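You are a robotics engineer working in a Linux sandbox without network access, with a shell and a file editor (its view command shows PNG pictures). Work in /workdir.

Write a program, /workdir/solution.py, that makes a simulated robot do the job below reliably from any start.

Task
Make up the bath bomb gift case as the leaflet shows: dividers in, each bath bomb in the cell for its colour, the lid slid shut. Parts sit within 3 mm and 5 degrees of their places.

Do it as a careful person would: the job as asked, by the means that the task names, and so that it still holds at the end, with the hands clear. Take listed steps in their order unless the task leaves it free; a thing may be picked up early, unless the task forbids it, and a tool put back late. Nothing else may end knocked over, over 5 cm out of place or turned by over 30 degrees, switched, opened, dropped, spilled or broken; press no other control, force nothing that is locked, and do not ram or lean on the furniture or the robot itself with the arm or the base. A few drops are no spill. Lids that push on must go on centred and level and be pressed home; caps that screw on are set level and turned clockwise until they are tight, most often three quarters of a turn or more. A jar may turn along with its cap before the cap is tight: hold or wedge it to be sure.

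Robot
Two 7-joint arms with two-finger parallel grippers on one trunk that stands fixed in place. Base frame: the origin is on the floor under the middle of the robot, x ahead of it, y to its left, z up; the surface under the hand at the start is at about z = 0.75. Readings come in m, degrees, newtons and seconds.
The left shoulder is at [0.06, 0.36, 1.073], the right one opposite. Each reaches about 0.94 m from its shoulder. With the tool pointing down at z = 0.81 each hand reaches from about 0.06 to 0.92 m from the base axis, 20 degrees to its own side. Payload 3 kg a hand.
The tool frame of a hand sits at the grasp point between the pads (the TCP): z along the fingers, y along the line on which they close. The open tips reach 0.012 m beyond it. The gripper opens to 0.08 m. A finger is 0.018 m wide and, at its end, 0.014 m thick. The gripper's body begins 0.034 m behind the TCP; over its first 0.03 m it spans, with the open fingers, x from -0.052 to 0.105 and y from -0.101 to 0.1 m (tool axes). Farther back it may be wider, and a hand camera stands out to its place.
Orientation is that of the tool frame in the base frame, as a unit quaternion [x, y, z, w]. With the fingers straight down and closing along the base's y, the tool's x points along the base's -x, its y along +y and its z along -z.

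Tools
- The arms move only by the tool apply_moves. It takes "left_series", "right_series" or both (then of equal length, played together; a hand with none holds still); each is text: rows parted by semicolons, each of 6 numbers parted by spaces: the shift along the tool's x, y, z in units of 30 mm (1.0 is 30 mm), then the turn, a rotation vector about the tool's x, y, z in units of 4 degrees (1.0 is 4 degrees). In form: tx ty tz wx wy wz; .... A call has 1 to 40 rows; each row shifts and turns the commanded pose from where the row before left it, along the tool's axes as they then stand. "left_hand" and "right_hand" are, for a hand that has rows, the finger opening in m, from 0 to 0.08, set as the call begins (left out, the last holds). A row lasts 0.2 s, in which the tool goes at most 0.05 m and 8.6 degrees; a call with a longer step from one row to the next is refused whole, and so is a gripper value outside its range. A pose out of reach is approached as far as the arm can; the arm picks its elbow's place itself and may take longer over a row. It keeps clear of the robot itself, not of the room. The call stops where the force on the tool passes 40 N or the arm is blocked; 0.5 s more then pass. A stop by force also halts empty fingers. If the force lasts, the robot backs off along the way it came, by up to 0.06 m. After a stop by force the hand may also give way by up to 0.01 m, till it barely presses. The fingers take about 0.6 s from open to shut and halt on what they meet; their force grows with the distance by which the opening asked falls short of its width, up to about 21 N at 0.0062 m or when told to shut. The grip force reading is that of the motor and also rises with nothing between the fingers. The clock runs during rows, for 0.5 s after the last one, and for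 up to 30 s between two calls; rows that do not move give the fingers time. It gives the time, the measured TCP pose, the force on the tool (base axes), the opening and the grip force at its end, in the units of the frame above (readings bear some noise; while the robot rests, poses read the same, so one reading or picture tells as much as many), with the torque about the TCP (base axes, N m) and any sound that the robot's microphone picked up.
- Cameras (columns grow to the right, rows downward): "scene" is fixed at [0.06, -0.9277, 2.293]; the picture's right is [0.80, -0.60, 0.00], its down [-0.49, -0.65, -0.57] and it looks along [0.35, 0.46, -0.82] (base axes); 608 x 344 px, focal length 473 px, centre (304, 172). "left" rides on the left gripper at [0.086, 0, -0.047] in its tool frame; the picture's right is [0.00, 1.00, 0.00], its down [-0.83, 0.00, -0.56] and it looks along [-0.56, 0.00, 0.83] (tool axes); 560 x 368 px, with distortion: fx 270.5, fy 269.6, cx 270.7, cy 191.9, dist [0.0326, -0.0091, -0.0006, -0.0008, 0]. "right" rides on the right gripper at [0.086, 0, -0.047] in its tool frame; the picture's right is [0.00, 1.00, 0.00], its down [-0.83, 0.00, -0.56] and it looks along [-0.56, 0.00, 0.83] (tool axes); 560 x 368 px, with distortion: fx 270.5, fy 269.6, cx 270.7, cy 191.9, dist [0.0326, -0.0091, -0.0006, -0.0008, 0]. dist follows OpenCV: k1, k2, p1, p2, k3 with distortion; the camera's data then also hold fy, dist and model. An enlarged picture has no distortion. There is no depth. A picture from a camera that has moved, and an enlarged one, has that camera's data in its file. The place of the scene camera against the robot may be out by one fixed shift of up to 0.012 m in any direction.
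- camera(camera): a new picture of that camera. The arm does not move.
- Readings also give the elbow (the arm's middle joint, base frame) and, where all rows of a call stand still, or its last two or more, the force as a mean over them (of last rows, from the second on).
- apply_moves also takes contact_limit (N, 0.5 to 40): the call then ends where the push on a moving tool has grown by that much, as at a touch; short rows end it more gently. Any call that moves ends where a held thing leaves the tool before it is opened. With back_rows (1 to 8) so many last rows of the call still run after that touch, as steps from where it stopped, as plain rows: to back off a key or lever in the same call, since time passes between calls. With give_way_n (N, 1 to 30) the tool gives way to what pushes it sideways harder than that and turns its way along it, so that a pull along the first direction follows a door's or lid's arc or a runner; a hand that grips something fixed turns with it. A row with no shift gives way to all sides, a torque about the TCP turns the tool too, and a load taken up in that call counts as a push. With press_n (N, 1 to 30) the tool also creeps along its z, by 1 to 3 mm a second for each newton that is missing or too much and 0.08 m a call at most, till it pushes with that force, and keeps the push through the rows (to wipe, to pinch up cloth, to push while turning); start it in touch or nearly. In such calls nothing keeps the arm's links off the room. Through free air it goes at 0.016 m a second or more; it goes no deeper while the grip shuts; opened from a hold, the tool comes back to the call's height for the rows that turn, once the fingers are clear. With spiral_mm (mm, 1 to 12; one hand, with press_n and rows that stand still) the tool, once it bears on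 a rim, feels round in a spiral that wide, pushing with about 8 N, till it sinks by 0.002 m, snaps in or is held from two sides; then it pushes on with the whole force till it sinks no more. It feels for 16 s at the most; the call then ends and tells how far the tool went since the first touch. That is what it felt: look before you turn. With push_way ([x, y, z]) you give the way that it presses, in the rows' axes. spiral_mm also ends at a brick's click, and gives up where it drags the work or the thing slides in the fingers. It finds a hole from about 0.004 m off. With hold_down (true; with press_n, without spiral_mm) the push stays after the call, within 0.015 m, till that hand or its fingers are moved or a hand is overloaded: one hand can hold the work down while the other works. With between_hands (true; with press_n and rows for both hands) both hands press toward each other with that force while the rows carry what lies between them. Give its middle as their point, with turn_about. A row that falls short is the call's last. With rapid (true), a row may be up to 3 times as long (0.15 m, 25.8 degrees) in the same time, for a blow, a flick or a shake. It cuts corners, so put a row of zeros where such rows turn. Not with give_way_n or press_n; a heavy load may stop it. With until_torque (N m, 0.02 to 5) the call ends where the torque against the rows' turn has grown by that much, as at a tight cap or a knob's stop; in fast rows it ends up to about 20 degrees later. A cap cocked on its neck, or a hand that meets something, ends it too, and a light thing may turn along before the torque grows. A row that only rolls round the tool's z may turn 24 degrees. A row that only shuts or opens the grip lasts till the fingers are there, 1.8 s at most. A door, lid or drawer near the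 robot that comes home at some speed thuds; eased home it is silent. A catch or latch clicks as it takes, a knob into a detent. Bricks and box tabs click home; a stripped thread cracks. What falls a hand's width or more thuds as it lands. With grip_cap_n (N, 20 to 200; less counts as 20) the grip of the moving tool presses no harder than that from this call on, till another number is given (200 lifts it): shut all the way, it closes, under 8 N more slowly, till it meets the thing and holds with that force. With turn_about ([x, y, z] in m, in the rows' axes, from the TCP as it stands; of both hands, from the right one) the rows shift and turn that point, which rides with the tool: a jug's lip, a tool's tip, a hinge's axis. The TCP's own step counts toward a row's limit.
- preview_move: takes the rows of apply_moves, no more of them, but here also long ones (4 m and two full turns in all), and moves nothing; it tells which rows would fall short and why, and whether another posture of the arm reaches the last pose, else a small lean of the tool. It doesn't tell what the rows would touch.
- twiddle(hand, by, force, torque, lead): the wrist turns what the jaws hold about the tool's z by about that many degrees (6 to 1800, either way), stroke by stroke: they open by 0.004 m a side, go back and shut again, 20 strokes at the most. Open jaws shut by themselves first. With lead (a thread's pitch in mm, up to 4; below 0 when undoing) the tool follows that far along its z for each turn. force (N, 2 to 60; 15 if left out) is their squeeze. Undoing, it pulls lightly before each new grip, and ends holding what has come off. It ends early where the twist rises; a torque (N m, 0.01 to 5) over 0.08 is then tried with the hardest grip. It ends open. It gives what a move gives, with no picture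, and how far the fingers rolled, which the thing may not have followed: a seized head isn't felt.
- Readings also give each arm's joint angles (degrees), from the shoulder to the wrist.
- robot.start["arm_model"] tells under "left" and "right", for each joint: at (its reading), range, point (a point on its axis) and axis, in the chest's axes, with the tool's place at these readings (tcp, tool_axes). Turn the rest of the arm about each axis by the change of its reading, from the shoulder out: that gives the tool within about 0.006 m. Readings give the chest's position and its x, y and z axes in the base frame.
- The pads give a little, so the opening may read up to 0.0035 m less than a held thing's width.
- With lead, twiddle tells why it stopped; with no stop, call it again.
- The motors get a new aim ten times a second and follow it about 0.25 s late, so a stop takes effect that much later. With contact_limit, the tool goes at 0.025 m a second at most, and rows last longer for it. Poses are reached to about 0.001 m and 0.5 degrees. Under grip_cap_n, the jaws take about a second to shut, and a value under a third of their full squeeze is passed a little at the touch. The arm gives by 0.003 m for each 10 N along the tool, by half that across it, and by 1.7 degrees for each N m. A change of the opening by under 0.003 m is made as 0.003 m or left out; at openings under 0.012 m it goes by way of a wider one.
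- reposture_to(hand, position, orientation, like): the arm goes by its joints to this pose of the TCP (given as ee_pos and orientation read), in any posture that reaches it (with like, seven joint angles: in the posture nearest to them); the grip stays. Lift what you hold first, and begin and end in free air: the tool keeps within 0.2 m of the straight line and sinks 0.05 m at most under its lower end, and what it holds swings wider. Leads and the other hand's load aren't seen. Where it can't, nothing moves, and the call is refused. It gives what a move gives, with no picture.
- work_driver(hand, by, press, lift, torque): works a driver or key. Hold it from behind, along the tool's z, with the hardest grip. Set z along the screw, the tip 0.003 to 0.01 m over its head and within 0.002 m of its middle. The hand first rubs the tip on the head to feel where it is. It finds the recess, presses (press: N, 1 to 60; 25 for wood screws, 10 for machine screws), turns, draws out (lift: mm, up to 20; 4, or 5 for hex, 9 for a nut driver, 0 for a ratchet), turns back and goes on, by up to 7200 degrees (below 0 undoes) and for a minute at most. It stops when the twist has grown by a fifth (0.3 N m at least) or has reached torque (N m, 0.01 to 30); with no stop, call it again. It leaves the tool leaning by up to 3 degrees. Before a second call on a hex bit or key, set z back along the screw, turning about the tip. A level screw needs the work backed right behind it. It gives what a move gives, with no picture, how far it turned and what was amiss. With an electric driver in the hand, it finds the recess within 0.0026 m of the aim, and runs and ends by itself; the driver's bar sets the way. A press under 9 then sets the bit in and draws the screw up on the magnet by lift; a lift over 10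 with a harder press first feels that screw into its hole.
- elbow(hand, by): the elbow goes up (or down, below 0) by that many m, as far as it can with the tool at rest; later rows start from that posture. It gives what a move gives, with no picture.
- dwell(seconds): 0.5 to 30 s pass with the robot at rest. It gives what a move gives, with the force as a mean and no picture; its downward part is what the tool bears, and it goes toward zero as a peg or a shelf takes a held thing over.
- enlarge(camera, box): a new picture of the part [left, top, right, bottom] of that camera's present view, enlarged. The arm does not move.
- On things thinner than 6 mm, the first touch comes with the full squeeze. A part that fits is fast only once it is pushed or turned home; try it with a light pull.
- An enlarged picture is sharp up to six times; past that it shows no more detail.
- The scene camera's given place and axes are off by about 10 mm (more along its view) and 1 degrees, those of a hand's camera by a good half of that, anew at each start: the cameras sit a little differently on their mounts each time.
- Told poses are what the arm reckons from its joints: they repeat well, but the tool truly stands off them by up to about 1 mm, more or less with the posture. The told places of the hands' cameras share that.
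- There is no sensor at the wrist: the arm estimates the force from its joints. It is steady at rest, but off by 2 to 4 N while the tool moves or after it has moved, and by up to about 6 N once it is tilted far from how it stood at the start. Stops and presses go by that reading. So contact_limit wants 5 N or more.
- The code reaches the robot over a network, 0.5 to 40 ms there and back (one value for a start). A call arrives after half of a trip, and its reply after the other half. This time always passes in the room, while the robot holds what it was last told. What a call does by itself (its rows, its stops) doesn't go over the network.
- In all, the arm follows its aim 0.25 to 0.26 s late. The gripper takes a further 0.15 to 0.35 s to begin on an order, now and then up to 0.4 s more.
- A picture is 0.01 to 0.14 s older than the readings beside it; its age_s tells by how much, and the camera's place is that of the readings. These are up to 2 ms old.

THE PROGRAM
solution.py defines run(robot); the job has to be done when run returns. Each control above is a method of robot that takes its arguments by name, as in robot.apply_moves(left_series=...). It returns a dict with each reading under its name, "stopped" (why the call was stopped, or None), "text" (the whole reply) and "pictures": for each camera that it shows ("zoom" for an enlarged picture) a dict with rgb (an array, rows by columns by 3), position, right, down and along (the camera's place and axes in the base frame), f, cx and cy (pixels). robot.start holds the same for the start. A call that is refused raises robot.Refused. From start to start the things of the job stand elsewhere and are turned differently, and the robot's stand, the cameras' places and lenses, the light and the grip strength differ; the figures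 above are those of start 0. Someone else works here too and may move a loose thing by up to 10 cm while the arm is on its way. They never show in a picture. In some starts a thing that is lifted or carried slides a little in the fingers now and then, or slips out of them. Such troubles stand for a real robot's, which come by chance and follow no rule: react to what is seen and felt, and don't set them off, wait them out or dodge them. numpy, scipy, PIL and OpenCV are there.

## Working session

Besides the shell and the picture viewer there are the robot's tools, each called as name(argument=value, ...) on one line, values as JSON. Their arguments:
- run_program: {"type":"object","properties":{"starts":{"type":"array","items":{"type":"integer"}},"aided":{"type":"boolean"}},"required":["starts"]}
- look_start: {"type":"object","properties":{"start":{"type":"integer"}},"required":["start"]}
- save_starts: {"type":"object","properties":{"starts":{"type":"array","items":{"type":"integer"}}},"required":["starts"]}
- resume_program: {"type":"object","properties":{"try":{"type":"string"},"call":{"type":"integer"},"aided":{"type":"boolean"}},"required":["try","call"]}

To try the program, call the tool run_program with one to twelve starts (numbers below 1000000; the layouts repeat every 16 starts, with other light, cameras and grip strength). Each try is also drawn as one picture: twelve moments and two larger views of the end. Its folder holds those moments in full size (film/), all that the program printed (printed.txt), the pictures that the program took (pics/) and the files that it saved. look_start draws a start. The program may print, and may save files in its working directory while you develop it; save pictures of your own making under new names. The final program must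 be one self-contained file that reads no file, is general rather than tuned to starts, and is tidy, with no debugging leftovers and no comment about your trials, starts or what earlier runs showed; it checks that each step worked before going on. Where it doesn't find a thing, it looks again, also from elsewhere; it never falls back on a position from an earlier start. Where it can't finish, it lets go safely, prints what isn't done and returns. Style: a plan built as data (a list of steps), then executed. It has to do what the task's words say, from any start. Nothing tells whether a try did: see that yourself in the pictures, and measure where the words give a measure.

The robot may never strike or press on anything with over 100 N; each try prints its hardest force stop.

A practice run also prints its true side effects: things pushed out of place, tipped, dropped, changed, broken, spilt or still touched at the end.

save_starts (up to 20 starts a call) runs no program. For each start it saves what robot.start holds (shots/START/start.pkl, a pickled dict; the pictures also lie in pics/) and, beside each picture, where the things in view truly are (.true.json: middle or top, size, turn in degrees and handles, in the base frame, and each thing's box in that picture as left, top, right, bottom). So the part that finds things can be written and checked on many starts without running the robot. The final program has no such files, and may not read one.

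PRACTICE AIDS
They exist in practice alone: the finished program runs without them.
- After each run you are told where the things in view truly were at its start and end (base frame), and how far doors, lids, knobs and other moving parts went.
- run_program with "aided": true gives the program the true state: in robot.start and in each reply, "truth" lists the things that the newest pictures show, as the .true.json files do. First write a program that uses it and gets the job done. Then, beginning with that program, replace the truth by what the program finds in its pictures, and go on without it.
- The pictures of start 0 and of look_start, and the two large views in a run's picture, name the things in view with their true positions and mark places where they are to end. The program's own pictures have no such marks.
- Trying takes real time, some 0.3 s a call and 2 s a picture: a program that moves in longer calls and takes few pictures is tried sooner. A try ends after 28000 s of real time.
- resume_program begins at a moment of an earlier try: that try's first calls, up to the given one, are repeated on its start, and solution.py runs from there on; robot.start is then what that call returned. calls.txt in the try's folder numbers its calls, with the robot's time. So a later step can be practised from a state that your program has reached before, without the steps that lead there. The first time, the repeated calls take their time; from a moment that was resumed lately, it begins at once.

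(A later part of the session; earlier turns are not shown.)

```bash
cd /workdir; ls; ls runs | tail -5; cat runs/012_start20/log.txt | head -200
```

```text
dev
pics
runs
shots
solution.py
src
start0
v
011_start28
011_start29
011_start30
011_start31
012_start20
===== find the case
   mv r t=1.9 n=7 [ 450.2 -429.4 1080.3] yaw -0.0 F [1.3, 0.5, -0.7] open 80.0 0.0  
   mv l t=6.1 n=18 [ 499.2  100.1 1120. ] yaw -0.0 F [-0.7, 1.5, -0.4] open 80.0 0.0  
find_case [725.95 109.65 752.23] yaw -14.84 sup 0.87  #001
===== calibrate the left camera
   mv l t=8.6 n=8 [630.4  65.  949.9] yaw 25.0 F [-0.4, 0.4, -0.7] open 80.0 0.0  
cal [727.15 109.04 751.9 ] yaw -14.89 sup 0.89  #002
   mv l t=10.7 n=6 [658.  200.1 970.5] yaw 0.1 F [-0.8, 0.2, -0.4] open 80.0 0.0  
cal [726.37 108.86 752.39] yaw -14.85 sup 0.92  #003
   mv l t=13.0 n=7 [721.9 111.4 982. ] yaw -30.0 F [0.5, 0.6, -0.1] open 80.0 0.0  
cal [725.06 109.45 752.33] yaw -14.83 sup 0.91  #004
   mv l t=15.6 n=9 [641.  157.6 970.4] yaw -75.2 F [0.3, -0.3, -1.0] open 80.0 0.1  
cal [723.61 112.47 752.2 ] yaw -14.81 sup 0.91  #005
calibrated left eye [ 3.35 -0.28  1.89 -0.02 -0.07  0.26] miss 3.1 [726.8  112.08 750.7 ] yaw -15.07 sup 0.91 
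===== bring the case within reach
   mv l t=18.6 n=10 [704.1 221.3 911. ] yaw -15.2 F [0.2, -0.9, -0.4] open 29.9 0.0  
see_case [727.06 112.29 750.75] yaw -15.12 sup 0.92  #006
   mv l t=20.1 n=4 [704.7 221.4 827. ] yaw -15.2 F [0.5, -0.2, 0.2] open 29.9 0.0  
   mv l t=21.9 n=2 [704.  220.9 801.8] yaw -14.7 F [-0.6, 0.7, 0.0] open 29.9 0.0  
   mv l t=23.8 n=5 [704.2 221.  801.7] yaw -14.9 F [0.9, 1.4, -0.3] open 7.8 20.1  
   mv l t=27.9 n=18 [571.2 210.8 801.6] yaw 0.2 F [-0.1, 1.2, 0.2] open 7.8 19.6  
   mv l t=29.9 n=5 [571.2 210.8 801.6] yaw 0.2 F [0.7, 0.7, -0.2] open 23.8 0.1  
   mv l t=31.4 n=5 [571.  212.  911.6] yaw -0.3 F [0.2, 0.6, -1.1] open 23.8 0.1  
see_case [621.63 111.82 750.36] yaw 0.27 sup 0.93  #007
===== find the tray
   mv l t=33.7 n=8 [ 527.9  381.8 1052.6] yaw 0.1 F [-1.2, 0.4, -1.3] open 79.5 0.0  
tray [691.64 399.14 749.96] yaw -1.78 sup 0.61  #008
===== pull the tray
   mv l t=37.6 n=15 [748.1 418.2 869.9] yaw -91.9 F [-0.6, 0.5, -0.7] open 13.9 0.0  
divider [747.41 394.73 785.84] yaw -1.43 sup 0.99  #009
   mv l t=38.8 n=3 [748.6 415.8 808.2] yaw -91.3 F [-1.4, 0.2, -1.2] open 13.9 0.1  
   mv l t=40.6 n=6 [748.1 416.2 806.1] yaw -91.5 F [-0.3, -0.5, -0.1] open 13.9 0.1  
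   mv l t=42.3 n=6 [748.1 415.8 786.1] yaw -91.5 F [-1.4, -0.1, 0.4] open 13.9 0.1  
   mv l t=44.2 n=5 [748.1 415.8 786.2] yaw -91.5 F [-1.2, -0.1, 0.4] open 3.5 20.0  
   mv l t=46.0 n=6 [712.8 416.3 786.1] yaw -91.5 F [0.6, 0.2, 0.2] open 3.5 19.7  
   mv l t=47.9 n=5 [712.8 416.3 786.1] yaw -91.5 F [0.0, -0.1, -0.1] open 14.5 0.1  
===== first long divider
   mv l t=49.4 n=5 [712.8 418.8 870.8] yaw -91.8 F [-0.5, -0.7, -0.1] open 14.5 0.0  
divider [712.59 393.79 785.84] yaw -1.38 sup 0.99  #010
   mv l t=50.6 n=3 [712.9 414.5 808.2] yaw -91.1 F [0.9, -1.2, 0.1] open 14.5 0.0  
   mv l t=52.4 n=6 [713.4 415.3 805.7] yaw -91.5 F [-0.3, -0.8, -0.5] open 14.5 0.0  
   mv l t=54.1 n=6 [713.5 415.1 785.6] yaw -91.5 F [-0.3, 0.5, 1.0] open 14.5 0.0  
   mv l t=55.8 n=5 [713.5 415.1 785.6] yaw -91.5 F [-0.2, 0.4, 1.0] open 3.5 19.5  
held [-0.25  0.35  0.23 -0.13 -0.08  0.05] [712.55 393.65 786.29] yaw -1.32 sup 0.95  #011
   mv l t=57.6 n=6 [713.3 415.1 830.6] yaw -91.5 F [-1.0, 0.6, -1.2] open 3.5 20.4  
held [-0.29  0.49  0.18 -0.18 -0.08  0.07] [712.67 393.69 830.84] yaw -1.30 sup 0.92  #012
   mv l t=61.1 n=15 [649.5 133.1 918.8] yaw -89.7 F [-0.3, 1.2, -0.1] open 3.5 20.0  
see_case [621.49 111.65 750.51] yaw 0.29 sup 0.93  #013
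   mv l t=62.9 n=5 [650.9 133.2 850. ] yaw -89.7 F [0.7, 0.2, 0.7] open 3.5 20.0  
held [-0.26  1.    0.18 -0.18 -0.08  0.05] [650.76 112.38 850.29] yaw 0.37 sup 0.54  #014
see_case [621.78 111.89 750.45] yaw 0.28 sup 0.89  #015
ends [[0.52, 94.77, -32.07], [0.87, -93.83, -32.27]]
   mv l t=64.8 n=6 [650.1 132.9 850.4] yaw -90.0 F [-1.0, -0.1, -1.1] open 3.5 20.4  
ends [[-0.09, 94.28, -31.87], [-0.56, -94.32, -32.07]]
   mv l t=66.6 n=6 [650.7 133.  850. ] yaw -90.0 F [-0.8, -0.4, -0.8] open 3.5 20.3  
ends [[0.62, 94.53, -31.99], [0.11, -94.07, -32.56]]
   mv l t=68.3 n=6 [649.8 133.3 850.5] yaw -89.7 F [-1.2, 0.3, -0.2] open 3.5 20.1  
ends [[-0.54, 94.51, -31.93], [-0.06, -94.09, -31.48]]
   mv l t=70.1 n=6 [650.4 132.5 850.1] yaw -89.7 F [0.1, 1.1, 0.6] open 3.5 19.7  
ends [[-0.34, 93.92, -32.31], [0.22, -94.68, -31.67]]
   mv l t=71.9 n=6 [650.4 133.3 850. ] yaw -90.0 F [0.4, 0.0, -1.1] open 3.5 20.1  
ends [[0.51, 94.73, -31.87], [-0.08, -93.87, -32.2]]
   mv l t=73.6 n=6 [650.3 132.8 850.3] yaw -90.0 F [-0.7, -1.4, -0.4] open 3.5 20.1  
   mv l t=75.5 n=7 [650.2 132.6 822.1] yaw -90.0 F [0.4, -1.8, 2.8] open 3.5 19.8  
ends [[0.52, 94.09, -30.43], [-0.14, -94.5, -31.62]]
   mv l t=77.3 n=6 [650.  133.1 821.2] yaw -89.7 F [-1.0, -0.6, 0.0] open 3.5 19.8  
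ends [[0.03, 94.69, -31.51], [0.39, -93.91, -32.46]]
   mv l t=79.1 n=6 [650.  133.1 821.2] yaw -89.8 F [-0.4, -1.0, -0.8] open 3.5 20.1  
ends [[0.09, 94.74, -31.42], [0.08, -93.85, -32.49]]
low [ 0.06  0.31  0.22 -0.    0.   -0.  ] [621.83 112.2  750.67] yaw 0.28 sup 0.97  #016
   mv l t=80.5 n=13 [650.2 131.8 815.2] yaw -89.8 F [-1.1, -0.6, 1.9] open 3.5 19.6 stopped in row 4 (left hand): the force on the tool changed by as much as was asked; the commanded pose now lies on the row's line, as far along as the tool got 
inserted False [ -0.12   0.35 -27.74  -0.41   0.33   0.07]
held [-0.12  0.79  0.18 -0.18 -0.08  0.02] [650.17 110.96 815.14] yaw 0.21 sup 0.35  #017
   mv l t=82.3 n=5 [650.8 133.3 815.1] yaw -89.8 F [-0.2, -1.3, 0.8] open 12.5 0.1  
   mv l t=84.0 n=6 [650.5 132.3 864.5] yaw -89.8 F [-0.2, 0.4, -0.9] open 12.5 0.0  
   mv l t=86.2 n=8 [585.2 148.3 935.8] yaw -44.8 F [0.4, 0.9, 0.5] open 12.5 0.1  
see_case [621.57 111.55 750.61] yaw 0.27 sup 0.89  #018
seated [ 0.06  0.07  0.44  0.3  -0.02  0.03] [649.87 111.77 788.06] yaw 0.30 sup 0.37  #019
===== second long divider
   mv l t=89.3 n=11 [743.  417.6 869.4] yaw -91.9 F [-1.5, -0.7, -0.3] open 12.5 0.0  
divider [741.33 400.25 785.77] yaw -1.36 sup 0.97  #020
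   mv l t=90.5 n=3 [741.5 421.2 808.6] yaw -91.3 F [0.1, 0.3, -0.6] open 12.5 0.1  
   mv l t=92.2 n=6 [742.2 421.7 805.6] yaw -91.3 F [-0.2, -1.5, -0.4] open 12.5 0.1  
   mv l t=94.0 n=6 [741.8 421.5 785.1] yaw -91.3 F [0.2, 0.1, 1.3] open 12.5 0.0  
   mv l t=95.7 n=5 [741.9 421.5 785.2] yaw -91.3 F [0.2, -0.4, 0.4] open 3.5 20.3  
held [-0.36 -3.46  0.55  0.18 -0.16 -0.04] [740.89 396.34 786.22] yaw -1.26 sup 0.98  #021
   mv l t=97.5 n=6 [742.  421.4 830.1] yaw -91.3 F [-0.7, 0.5, -0.6] open 3.5 20.5  
held [-0.41 -3.82  0.53  0.15 -0.17 -0.04] [741.04 395.9  830.63] yaw -1.26 sup 0.98  #022
   mv l t=101.4 n=17 [592.1 137.  916.7] yaw -90.1 F [-0.2, 1.1, -0.1] open 3.5 19.7  
see_case [621.55 111.67 750.83] yaw 0.30 sup 0.91  #023
   mv l t=103.2 n=5 [594.1 137.3 850.4] yaw -89.5 F [1.7, 0.6, 1.0] open 3.5 20.2  
held [-0.4  -3.55  0.53  0.15 -0.16 -0.02] [594.06 112.06 851.27] yaw 0.52 sup 0.74  #024
see_case [621.88 111.92 750.66] yaw 0.28 sup 0.92  #025
ends [[0.14, 94.46, -31.92], [0.96, -94.13, -30.8]]
   mv l t=105.1 n=6 [593.9 136.4 850. ] yaw -89.8 F [-2.0, 0.5, -0.1] open 3.5 20.1  
ends [[0.01, 93.51, -31.94], [-0.13, -95.09, -32.13]]
   mv l t=106.9 n=6 [593.2 137.7 850. ] yaw -89.7 F [0.4, -0.9, 0.4] open 3.5 20.0  
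ends [[-0.6, 94.74, -31.88], [-0.54, -93.86, -31.41]]
   mv l t=108.6 n=6 [594.1 137.  850. ] yaw -89.6 F [0.1, -0.1, -1.2] open 3.5 19.6  
ends [[0.15, 94.13, -31.95], [0.5, -94.47, -32.19]]
   mv l t=110.4 n=6 [594.3 137.3 849.9] yaw -89.6 F [-0.8, -0.1, -1.7] open 3.5 19.8  
ends [[0.15, 94.39, -32.22], [0.65, -94.21, -32.13]]
   mv l t=112.1 n=6 [593.7 137.7 850.3] yaw -90.1 F [-0.5, 0.2, -1.6] open 3.5 19.7  
ends [[-0.08, 94.71, -31.54], [-1.21, -93.89, -31.72]]
   mv l t=113.9 n=6 [593.7 137.3 850.2] yaw -89.4 F [-0.1, 0.0, -1.9] open 3.5 19.7  
   mv l t=115.8 n=7 [594.1 137.1 820. ] yaw -89.4 F [0.2, 0.7, -0.1] open 3.5 20.2  
ends [[-0.09, 94.0, -33.15], [1.06, -94.59, -32.36]]
   mv l t=117.6 n=6 [593.6 137.  819.8] yaw -89.8 F [-0.2, 0.9, 0.0] open 3.5 20.2  
ends [[-0.12, 93.91, -33.06], [-0.46, -94.68, -32.29]]
   mv l t=119.3 n=6 [594.4 137.3 819.8] yaw -89.8 F [-0.2, -0.4, -0.9] open 3.5 19.6  
ends [[0.89, 94.31, -33.26], [0.58, -94.28, -32.51]]
   mv l t=121.1 n=6 [593.8 137.  819.7] yaw -89.8 F [-1.1, -0.6, -1.9] open 3.5 19.7  
ends [[0.3, 93.77, -33.25], [0.05, -94.83, -32.39]]
   mv l t=122.9 n=6 [593.3 137.1 820.6] yaw -89.6 F [-0.5, -0.3, 0.1] open 3.5 19.6  
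ends [[-0.39, 93.82, -32.46], [0.1, -94.77, -31.71]]
   mv l t=124.6 n=6 [593.7 137.  820.5] yaw -89.7 F [0.0, 1.0, -0.2] open 3.5 20.1  
ends [[0.18, 93.8, -32.55], [0.26, -94.8, -31.76]]
   mv l t=126.4 n=6 [593.7 137.3 820.5] yaw -89.8 F [-0.5, -0.8, 0.4] open 3.5 19.7  
low [-0.11  0.39 -0.16 -0.   -0.   -0.03] [621.76 112.32 750.49] yaw 0.25 sup 0.80  #026
   mv l t=129.6 n=13 [593.7 137.1 786.7] yaw -89.8 F [-0.7, 0.0, 3.1] open 3.5 20.4  
inserted True [ 0.25 -0.46  0.43 -0.15  0.32  0.14]
held [-0.36 -2.67  0.51  0.13 -0.16 -0.01] [593.38 112.45 787.51] yaw 0.15 sup 0.64  #027
   mv l t=131.5 n=5 [593.8 137.2 786.8] yaw -89.8 F [-0.7, 0.0, 2.2] open 12.5 0.0  
   mv l t=133.3 n=6 [593.  137.7 836.3] yaw -89.8 F [1.3, -0.2, -0.5] open 12.5 0.0  
   mv l t=135.6 n=9 [586.6 147.7 936.7] yaw -44.9 F [0.1, 0.3, -0.8] open 12.5 0.0  
see_case [621.62 112.02 750.53] yaw 0.15 sup 0.87  #028
seated [ 0.05  0.08 -0.04  0.12 -0.01  0.01] [593.43 112.04 787.5 ] yaw 0.17 sup 0.87  #029
===== first short divider
   mv l t=138.6 n=11 [768.8 408.  869.4] yaw -91.8 F [-0.5, -0.3, 0.3] open 12.5 0.1  
divider [769.4  394.83 785.71] yaw -1.34 sup 0.99  #030
   mv l t=139.8 n=3 [770.8 406.3 807.7] yaw -91.8 F [-0.6, -0.2, 0.9] open 12.5 0.1  
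   mv l t=141.5 n=6 [769.6 408.  806.5] yaw -91.1 F [0.9, 0.2, 0.3] open 12.5 0.1  
   mv l t=143.2 n=6 [769.7 407.4 786.2] yaw -91.1 F [-1.0, -1.2, 0.9] open 12.5 0.0  
   mv l t=145.2 n=5 [769.7 407.4 786.3] yaw -91.1 F [-1.0, -1.2, 1.1] open 3.5 20.1  
held [-0.37  0.91 -0.63  0.34  0.17 -0.12] [769.37 395.4  785.93] yaw -1.24 sup 0.99  #031
   mv l t=146.9 n=6 [769.4 408.1 831.6] yaw -91.1 F [-0.1, -1.5, -1.6] open 3.5 20.1  
held [-0.42  1.15 -0.67  0.3   0.17 -0.09] [768.59 396.42 831.26] yaw -1.22 sup 0.98  #032
   mv l t=151.1 n=18 [610.8  80.3 916.8] yaw 0.0 F [-0.9, 1.0, -0.9] open 3.5 20.3  
see_case [621.69 111.75 750.26] yaw 0.18 sup 0.88  #033
   mv l t=152.9 n=5 [611.   80.7 851.2] yaw 0.5 F [0.8, 2.3, 1.3] open 3.5 19.6  
held [-0.39  1.4  -0.66  0.29  0.17 -0.11] [622.07  80.43 850.49] yaw 90.40 sup 0.64  #034
see_case [621.8  111.92 750.31] yaw 0.21 sup 0.82  #035
ends [[-0.52, 85.1, -31.7], [0.08, -85.49, -31.99]]
   mv l t=154.8 n=6 [610.7  81.1 850.8] yaw 0.3 F [0.7, 0.2, -0.6] open 3.5 20.0  
ends [[-0.07, 85.22, -32.34], [0.38, -85.37, -31.83]]
   mv l t=156.8 n=7 [611.   81.6 822.3] yaw 0.3 F [0.9, -0.6, 1.1] open 3.5 19.8  
ends [[0.21, 84.98, -31.93], [0.76, -85.62, -31.33]]
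   mv l t=158.5 n=6 [611.4  80.8 822.4] yaw 0.3 F [-1.1, -0.5, -1.1] open 3.5 19.5  
ends [[-0.31, 84.69, -31.43], [-0.19, -85.91, -30.85]]
   mv l t=160.3 n=6 [611.1  81.  822. ] yaw 0.2 F [0.0, -0.8, 0.3] open 3.5 19.9  
ends [[-0.04, 85.02, -31.74], [-0.2, -85.58, -31.22]]
low [-0.14  0.19  0.36  0.01 -0.    0.06] [621.66 112.11 750.68] yaw 0.27 sup 0.85  #036
   mv l t=162.2 n=13 [610.3  80.6 813.4] yaw 0.2 F [-1.4, -0.4, 1.6] open 3.5 19.8 stopped in row 6 (left hand): the force on the tool changed by as much as was asked; the commanded pose now lies on the row's line, as far along as the tool got 
inserted False [  0.43  -0.53 -25.55   0.39  -0.05   0.09]
held [-0.31  1.   -0.67  0.27  0.17 -0.16] [621.77  80.34 813.  ] yaw 90.10 sup 0.63  #037
   mv l t=163.9 n=5 [611.1  81.  813.2] yaw 0.2 F [-0.5, -0.2, 0.5] open 12.5 0.1  
   mv l t=165.7 n=6 [610.2  81.1 862.8] yaw 0.2 F [-0.1, -0.8, -0.2] open 12.5 0.2  
   mv l t=167.8 n=8 [585.7 147.2 936.3] yaw -45.0 F [0.2, -0.2, -0.4] open 12.5 0.1  
see_case [622.17 112.33 750.52] yaw 0.24 sup 0.86  #038
seated [-0.02 -0.28 -0.11 -2.18  0.01 -0.01] [622.59  81.09 787.43] yaw 90.23 sup 0.31  #039
===== second short divider
   mv l t=170.7 n=11 [797.8 407.6 868.9] yaw -91.9 F [-0.7, -0.3, 0.8] open 12.5 0.1  
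divider [797.58 400.67 785.65] yaw -1.35 sup 0.98  #040
   mv l t=171.9 n=3 [797.7 412.9 808.2] yaw -91.3 F [-0.4, 1.1, -0.9] open 12.5 0.0  
   mv l t=173.7 n=6 [797.7 413.  806.3] yaw -91.1 F [0.5, -0.6, 1.2] open 12.5 0.1  
   mv l t=175.4 n=6 [798.  413.2 786.1] yaw -91.1 F [-0.8, -0.5, 0.0] open 12.5 0.0  
   mv l t=177.3 n=5 [798.  413.2 786.2] yaw -91.1 F [-0.8, -0.5, 0.1] open 3.5 20.1  
held [-0.38 -4.28 -0.52  0.29  0.08 -0.23] [797.54 395.62 785.75] yaw -1.27 sup 0.99  #041
   mv l t=179.1 n=6 [798. 413. 831.] yaw -91.1 F [0.7, -0.6, -0.4] open 3.5 19.9  
held [-0.48 -5.02 -0.56  0.28  0.08 -0.16] [797.36 395.08 830.83] yaw -1.17 sup 0.98  #042
   mv l t=183.4 n=18 [604.  145.3 917.8] yaw 0.3 F [0.6, 0.3, -0.4] open 3.5 20.3  
see_case [622.12 112.18 750.22] yaw 0.25 sup 0.88  #043
   mv l t=185.1 n=5 [604.9 143.4 850.6] yaw 0.2 F [-0.2, -0.4, 1.1] open 3.5 20.5  
held [-0.46 -5.13 -0.55  0.27  0.08 -0.15] [622.62 142.47 850.24] yaw 90.15 sup 0.73  #044
see_case [622.23 111.93 750.54] yaw 0.18 sup 0.82  #045
ends [[-0.66, 84.91, -32.04], [-0.73, -85.69, -32.56]]
   mv l t=187.1 n=6 [604.6 144.1 850.9] yaw 0.2 F [0.0, -0.7, 0.0] open 3.5 19.8  
ends [[-0.06, 85.21, -32.3], [-0.21, -85.39, -31.53]]
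   mv l t=189.0 n=7 [604.5 142.9 822.9] yaw 0.2 F [-2.8, -2.1, 3.5] open 3.5 20.0  
ends [[-0.75, 85.0, -31.35], [-1.05, -85.59, -30.14]]
   mv l t=190.8 n=6 [604.5 143.9 822.6] yaw 0.2 F [0.7, -2.9, 2.8] open 3.5 19.8  
ends [[0.3, 85.18, -31.47], [0.23, -85.42, -30.43]]
   mv l t=192.5 n=6 [604.1 143.6 822.4] yaw 0.3 F [0.7, -2.0, 1.7] open 3.5 20.2  
ends [[-0.16, 85.81, -31.8], [0.41, -84.79, -31.03]]
   mv l t=194.3 n=6 [604.2 143.3 822.7] yaw 0.3 F [0.1, -1.2, -0.1] open 3.5 20.1  
ends [[-0.58, 85.42, -31.58], [-0.61, -85.18, -30.62]]
   mv l t=196.0 n=6 [603.9 144.7 822.8] yaw 0.1 F [-3.3, -1.4, 1.9] open 3.5 20.4  
ends [[0.86, 85.8, -31.67], [0.46, -84.79, -30.69]]
   mv l t=197.8 n=6 [604.4 143.2 822.7] yaw 0.2 F [-0.9, -2.5, 2.6] open 3.5 20.0  
ends [[-0.37, 85.44, -31.66], [-0.47, -85.15, -30.54]]
   mv l t=199.6 n=6 [603.9 144.1 822.6] yaw 0.3 F [1.1, -3.2, 1.9] open 3.5 20.1  
low [-0.73 -0.15  0.53  0.    0.    0.02] [621.5  111.78 751.07] yaw 0.20 sup 0.49  #046
   mv l t=200.9 n=13 [603.6 144.6 821.4] yaw 0.5 F [-1.3, 0.4, 1.9] open 3.5 19.7 stopped in row 4 (left hand): the force on the tool changed by as much as was asked; the commanded pose now lies on the row's line, as far along as the tool got 
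inserted False [ -0.97  -0.77 -33.57   0.52  -0.17  -0.13]
held [-0.34 -5.2  -0.58  0.23  0.08 -0.18] [621.3  144.01 821.15] yaw 90.32 sup 0.58  #047
   mv l t=202.9 n=5 [603.8 144.5 821.4] yaw 0.3 F [0.4, -1.0, 0.1] open 12.5 0.0  
   mv l t=204.6 n=6 [603.8 144.6 871.8] yaw 0.3 F [0.8, 0.6, -0.4] open 12.5 0.0  
   mv l t=206.7 n=8 [585.6 147.7 936.1] yaw -44.8 F [-1.0, -1.1, -0.6] open 12.5 0.0  
see_case [621.62 114.17 750.6 ] yaw 0.28 sup 0.86  #048
seated [-0.   -0.42 -2.99 -3.17  0.02 -0.02] [621.9  145.45 784.58] yaw 90.26 sup 0.45  #049
```

```bash
cd /workdir; cat src/p0_base.py src/p1_vision.py
```

```text
"""Make up the bath bomb gift case: dividers in, bombs in their cells, lid slid shut.

Lengths are in mm and angles in degrees. A pose is a 4x4 matrix. A thing's own frame has
X away from the robot, Y to the left (toward the open end of the case) and Z up.
"""
import cv2
import numpy as np
from numpy.linalg import inv, norm
from scipy.spatial.transform import Rotation


# ---------------------------------------------------------------- poses

def nudge(x=0.0, y=0.0, z=0.0, rx=0.0, ry=0.0, rz=0.0):
    """The pose with this shift and this rotation vector."""
    pose = np.eye(4)
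    pose[:3, :3] = Rotation.from_rotvec([rx, ry, rz], degrees=True).as_matrix()
    pose[:3, 3] = x, y, z
    return pose


def gap(a, b):
    """The shift and rotation vector that lead from pose a to pose b, in a's axes."""
    step = inv(a) @ b
    return np.r_[step[:3, 3], Rotation.from_matrix(step[:3, :3]).as_rotvec(degrees=True)]


def carry(pose, points):
    return np.asarray(points, float) @ pose[:3, :3].T + pose[:3, 3]


def heading(pose):
    return np.degrees(np.arctan2(-pose[0, 1], pose[1, 1]))


def raised(pose, by):
    return nudge(z=by) @ pose


def down(x, y, z, yaw=0.0):
    """A tool pose with the fingers straight down; at yaw 0 they close along Y."""
    return nudge(x, y, z, rz=yaw) @ nudge(ry=180)


# ---------------------------------------------------------------- the kit

TABLE = 750.0
BOTH = (1, -1)
FLOOR, LINER, LEDGE, RIM = 5.0, 35.0, 53.0, 63.0
SLOT_X, SLOT_Y, SLOT_WIDTH = 28.25, 31.25, 5.2
CELL_X, CELL_Y = 56.5, 62.5
DIVIDER_HEIGHT = 32.0
BOMB_RADIUS = 22.5
HANDLE_Y = 94.5


class Shape:
    """A thing as solid boxes, which hide, and straight edges, which are fitted to pictures.

    An edge is its two ends and the way to its lighter side, if that is known; the tint is the mix of
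    colours in which that side is lighter. The outline, made of level edges, serves to search by.
    """

    def __init__(self, boxes, outline, details, tint):
        self.boxes = np.sort(np.array(boxes, float), axis=1)
        self.outline = np.array(outline, float)
        self.tint = np.array(tint, np.float32)
        samples = []
        for a, b, lit in np.array(outline + details, float):
            count = max(2, int(norm(b - a) / 3.5))
            samples += [(a + (b - a) * (k + 0.5) / count, (b - a) / count, lit) for k in range(count)]
        self.points, self.along, self.lit = np.array(samples).transpose(1, 0, 2)


def along_x(x0, x1, y, z, lit=0):
    return (x0, y, z), (x1, y, z), (0, lit, 0)


def along_y(x, y0, y1, z, lit=0):
    return (x, y0, z), (x, y1, z), (lit, 0, 0)


def upright(x, y, z0, z1, lit=(0, 0, 0)):
    return (x, y, z0), (x, y, z1), lit


def case_shape(empty):
    boxes = [((-94, -103, 0), (94, -99, RIM))]
    outline = [along_x(-92, 92, -103, RIM, 1), along_x(-84, 84, -99, RIM, -1),
               along_x(-85, 85, 103, LEDGE, -1), along_x(-84, 84, 95, LEDGE, 1)]
    details = [along_x(-84, 84, -95, LEDGE, -1)]
    for s in BOTH:
        boxes += [((s * 86, -103, 0), (s * 94, 103, LEDGE)), ((s * 90, -103, 0), (s * 94, 103, RIM)),
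                  ((s * 86, -103, 58.3), (s * 94, 85, RIM)), ((-94, s * 95, 0), (94, s * 103, LEDGE)),
                  ((s * 83, -95, 0), (s * 86, 95, LINER - 2)), ((-86, s * 92, 0), (86, s * 95, LINER - 2))]
        outline += [along_y(s * 94, -101, 101, RIM, -s), along_y(s * 86, -97, 83, RIM, s)]
        details += [along_y(s * 90, 87, 101, RIM, s)]
        details += [upright(s * 94, t * 103, 3, LEDGE) for t in BOTH]
        if empty:
            for a, b in ((-80, -34), (-22, 22), (34, 80)):
                details += [along_x(a, b, s * 92, LINER - 0.3, s), along_y(s * 83, a * 1.1, b * 1.1, LINER - 0.3, s)]
            for t in BOTH:
                for u in BOTH:
                    details += [upright(s * 83, t * SLOT_Y + u * SLOT_WIDTH / 2, 8, LINER - 2, (0, u, 0)),
                                upright(t * SLOT_X + u * SLOT_WIDTH / 2, s * 92, 8, LINER - 2, (u, 0, 0))]
    return Shape(boxes, outline, details, PALE)


def divider_shape(half, notches_up):
    """A divider that stands along Y, with its origin in the middle of its top."""
    runs = ((2 - half, -36), (-26.5, 26.5), (36, half - 2)) if notches_up else ((2 - half, half - 2),)
    outline = [along_y(s * 2, a, b, 0, -s) for s in BOTH for a, b in runs]
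    details = [along_x(-1.5, 1.5, s * (half - 0.5), -0.5, -s) for s in BOTH]
    details += [upright(s * 2, t * half, 2 - DIVIDER_HEIGHT, -2) for s in BOTH for t in BOTH]
    shape = Shape([((-2, -half, -DIVIDER_HEIGHT), (2, half, 0))], outline, details, WARM)
    shape.half = half
    return shape


def lid_edges(x, z):
    """The handle and the gold frame of the clear lid, about the middle of its underside."""
    edges = [along_x(x - 82, x + 82, HANDLE_Y + s * 6, z + 20, -s) for s in BOTH]
    edges += [along_y(x + s * 84, HANDLE_Y - 5, HANDLE_Y + 5, z + 20, -s) for s in BOTH]
    edges += [along_y(x + s * 80 + t * 0.65, -93, 84, z + 4, -t) for s in BOTH for t in BOTH]
    return edges + [along_x(x - 76, x + 76, -97.1 + t * 0.65, z + 4, -t) for t in BOTH]


def tray_edges():
    return ([along_y(s * 160, -112, 112, 22, s) for s in BOTH]
            + [along_x(-147, 147, s * 125, 22, s) for s in BOTH])


PALE, WARM, REDDISH = (0.1, 0.4, 0.5), (1, 0, -0.3), (1, 0, -0.8)
EMPTY_CASE, CASE = case_shape(True), case_shape(False)
LONG, SHORT = divider_shape(94.3, True), divider_shape(85.3, False)
LID = Shape([((-84, HANDLE_Y - 6, 4), (84, HANDLE_Y + 6, 20))], lid_edges(0, 0),
            [upright(s * 84, HANDLE_Y + t * 6, 6, 18) for s in BOTH for t in BOTH], WARM)
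TRAY = Shape([((-160, -125, 0), (160, 125, 4))], tray_edges(), [], REDDISH)
TRAY_AND_LID = Shape([((-160, -125, 0), (160, 125, 4))], tray_edges() + lid_edges(-60, 22), [], REDDISH)


# ---------------------------------------------------------------- seeing

MOUNT = nudge(86, 0, -47.5) @ nudge(ry=-34.2) @ nudge(rz=90)
LEVEL = (30, 30, 1.0, 0.1, 0.1, 10)
FREE = (30, 30, 30, 3, 3, 10)


def hides(boxes, eye, points):
    """Which of the points lie behind one of the boxes, seen from the eye."""
    ray = (points - eye)[:, None] + 1e-9
    a, b = (boxes[:, 0] + 0.25 - eye) / ray, (boxes[:, 1] - 0.25 - eye) / ray
    enter, leave = np.minimum(a, b).max(2), np.maximum(a, b).min(2)
    return ((enter < leave) & (enter < 1) & (leave > 0)).any(1)


def sample(image, pixels):
    flat = pixels.reshape(len(pixels), -1, 2).astype(np.float32)
    values = cv2.remap(image, flat, None, cv2.INTER_CUBIC, borderMode=cv2.BORDER_REPLICATE)
    return values.reshape(pixels.shape[:-1] + image.shape[2:])


class View:
    """An undistorted picture from a hand's camera. arm.eye corrects the told place of the camera."""

    def __init__(self, picture, arm):
        self.arm = arm
        self.rgb = picture["rgb"]
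        self.focal = picture["f"]
        self.centre = np.array([picture["cx"], picture["cy"]]) - 0.5
        self.size = np.array(self.rgb.shape[1::-1])
        self.told = nudge(*1000 * np.asarray(picture["position"]))
        axes = np.c_[picture["right"], picture["down"], picture["along"]]
        self.told[:3, :3] = Rotation.from_matrix(axes).as_matrix()
        self.tool = self.told @ inv(MOUNT)
        self.tone = np.log(self.rgb.astype(np.float32) + 15)
        inner = arm.opening / 2
        fingers = [((-x, s * (inner - 2), -60), (x, s * (inner + width), z))
                   for s in BOTH for x, width, z in ((12, 20, 14), (16, 55, -6))]
        self.blockers = [(self.tool, np.sort(np.array(fingers), axis=1))]

    @property
    def camera(self):
        return self.told @ self.arm.eye

    def project(self, points, camera=None):
        """The pixels of these points, and the pixels per mm there."""
        local = carry(inv(self.camera if camera is None else camera), points)
        scale = self.focal / np.maximum(local[..., 2], 1.0)
        return local[..., :2] * scale[..., None] + self.centre, scale

    def shows(self, points, margin=3.0):
        pixels, _ = self.project(points)
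        seen = ((pixels > margin) & (pixels < self.size - 1 - margin)).all(1)
        for pose, boxes in self.blockers:
            back = inv(pose)
            seen &= ~hides(boxes, carry(back, self.camera[:3, 3]), carry(back, points))
        return seen

    def edges(self, shape, pose, radius):
        """For the shape's points in view: their numbers, the edge found near each, its normal, the pixels
        per mm, and how far that edge is to be trusted (0 to 1)."""
        points = carry(pose, shape.points)
        pixels, scale = self.project(points)
        tangent = self.project(carry(pose, shape.points + shape.along))[0] - pixels
        lit = self.project(carry(pose, shape.points + shape.lit))[0] - pixels
        seen = self.shows(points) & (norm(tangent, axis=1) > 0.25 * scale * norm(shape.along, axis=1))
        seen &= ~hides(shape.boxes, carry(inv(pose), self.camera[:3, 3]), shape.points)
        which = np.flatnonzero(seen)
        pixels, scale, tangent, lit = pixels[which], scale[which], tangent[which], lit[which]
        normal = np.c_[-tangent[:, 1], tangent[:, 0]] / norm(tangent, axis=1)[:, None]
        if not len(which):
            return which, pixels, normal, scale, np.zeros(0)
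        blur = max(0.8, 0.2 * np.median(scale))
        image = cv2.GaussianBlur(self.tone, (0, 0), blur)
        step = np.maximum(radius * scale, 2.0) / 12
        across = np.arange(-13, 14)[:, None, None] * (step[:, None] * normal)[:, None, None]
        taps = pixels[:, None, None] + across + np.linspace(-0.5, 0.5, 7)[:, None] * tangent[:, None, None]
        half = 0.6 * normal[:, None, None]
        rise = (sample(image, taps + half) - sample(image, taps - half)).mean(2)
        slope = norm(rise, axis=2)
        grain = np.percentile(norm(image[::4, 1::4] - image[::4, :-1:4], axis=2), 30)
        trust = slope ** 2 / (slope ** 2 + (2 * grain + 0.015 / blur) ** 2)
        trust *= np.where((rise @ shape.tint) * (lit * normal).sum(1)[:, None] < 0, 0.4, 1.0)
        trust = trust[:, 1:-1] * (slope[:, 1:-1] >= slope[:, :-2]) * (slope[:, 1:-1] > slope[:, 2:])
        best, row = (trust * np.exp(-0.5 * (np.arange(-12, 13) / 12) ** 2)).argmax(1), np.arange(len(which))
        a, b, c = slope[row, best], slope[row, best + 1], slope[row, best + 2]
        shift = (best - 12 + np.clip(0.5 * (a - c) / (a - 2 * b + c - 1e-9), -1, 1)) * step
        return which, pixels + shift[:, None] * normal, normal, scale, trust[row, best]


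def solve(misses, x, play, tolerance, trust=1.0):
    """Robust least squares from x on; play is how far each number may stray from zero."""
    play = np.maximum(np.asarray(play, float), 1e-4)
    slopes = np.array([(misses(x + 0.01 * unit) - misses(x)) / 0.01 for unit in np.eye(len(x))])
    for _ in range(5):
        miss = misses(x)
        weighted = slopes * trust / (1 + (miss / tolerance) ** 2)
        x = x - np.linalg.solve(weighted @ slopes.T + np.diag(play ** -2), weighted @ miss + x / play ** 2)
    return x


def refine(views, shape, pose, play=LEVEL, radii=(2.5, 1.5, 1.0), eye_play=()):
    """Fit the shape's edges to the views. Gives the pose and the share of its edges that is borne out.

    With eye_play the place of the camera on its mount is fitted too.
    """
    arm = views[0].arm
    first_eye, x = arm.eye, np.zeros(6 + len(eye_play))
    for radius in radii:
        found = [view.edges(shape, pose @ nudge(*x[:6]), radius) for view in views]
        scales, trust = (np.concatenate([each[k] for each in found]) for k in (3, 4))
        if trust.sum() < 3:
            return pose, 0.0

        def misses(x):
            points, eye = carry(pose @ nudge(*x[:6]), shape.points), first_eye @ nudge(*x[6:])
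            return np.concatenate([((view.project(points[which], view.told @ eye)[0] - hit) * normal).sum(1) / scale
                                   for view, (which, hit, normal, scale, _) in zip(views, found)])

        x = solve(misses, x, play + eye_play, radius / 4, trust)
        arm.eye = first_eye @ nudge(*x[6:])
    return pose @ nudge(*x[:6]), np.mean(trust * (abs(misses(x)) < np.maximum(0.6, 0.8 / scales)))


def search(view, shape, guess, reach, turn, rises=(0,), count=4):
    """The level poses near the guess at which the shape's outline best lies on the picture's edges."""
    cell = 1.0 if reach < 25 else 1.5
    span = int(reach / cell)
    rim = np.ceil(abs(shape.outline[:, :2, :2]).max((0, 1)) / cell).astype(int) + 10
    size = 2 * (span + rim) + 1
    lens = np.c_[np.eye(3)[:, :2] * view.focal, np.r_[view.centre, 1], np.zeros(3)] @ inv(view.camera)
    scale = view.project(guess[:3, 3])[1]
    image = cv2.GaussianBlur(view.tone @ shape.tint, (0, 0), max(0.5, 0.4 * scale * cell))
    peaks = []
    for rise in rises:
        for yaw in np.linspace(-turn, turn, 2 * int(np.ceil(turn)) + 1):
            base = nudge(*guess[:2, 3], guess[2, 3] + rise, rz=heading(guess) + yaw)
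            score = np.zeros((2 * span + 1, 2 * span + 1), np.float32)
            for z in np.unique(shape.outline[:, 0, 2]):
                grid = np.array([[cell, 0, -cell * (size[0] // 2)], [0, cell, -cell * (size[1] // 2)],
                                 [0, 0, z], [0, 0, 1]])
                flat = cv2.warpPerspective(image, lens @ base @ grid, tuple(size), borderMode=cv2.BORDER_REPLICATE,
                                           flags=cv2.INTER_LINEAR | cv2.WARP_INVERSE_MAP)
                slopes = (cv2.blur(cv2.Sobel(flat, cv2.CV_32F, 0, 1, ksize=1), (7, 1)),
                          cv2.blur(cv2.Sobel(flat, cv2.CV_32F, 1, 0, ksize=1), (1, 7)))
                slopes = [slope / (abs(slope) + 0.2) for slope in slopes]
                for a, b, lit in shape.outline[shape.outline[:, 0, 2] == z]:
                    axis = int(a[0] == b[0])
                    length = int((b[axis] - a[axis]) / cell) | 1
                    col, row = np.round((a + b)[:2] / 2 / cell).astype(int) + rim
                    summed = cv2.blur(slopes[axis], (1, length) if axis else (length, 1))
                    score += lit.sum() * length * summed[row:row + 2 * span + 1, col:col + 2 * span + 1]
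            for _ in range(count):
                _, top, _, (col, row) = cv2.minMaxLoc(score)
                peaks.append((top, base @ nudge((col - span) * cell, (row - span) * cell)))
                cv2.circle(score, (col, row), 3, -1e6, -1)
    best = []
    for _, pose in sorted(peaks, key=lambda peak: -peak[0]):
        if len(best) < count and all(norm(other[:3, 3] - pose[:3, 3]) > 2.9 for other in best):
            best.append(pose)
    return best


def locate(view, shape, guess, reach, turn, play=LEVEL, rises=(0,)):
    """Search, then fit. Gives the best pose and its share of edges borne out."""
    fits = [refine([view], shape, pose, play) for pose in search(view, shape, guess, reach, turn, rises)]
    return max(fits, key=lambda fit: fit[1])
```

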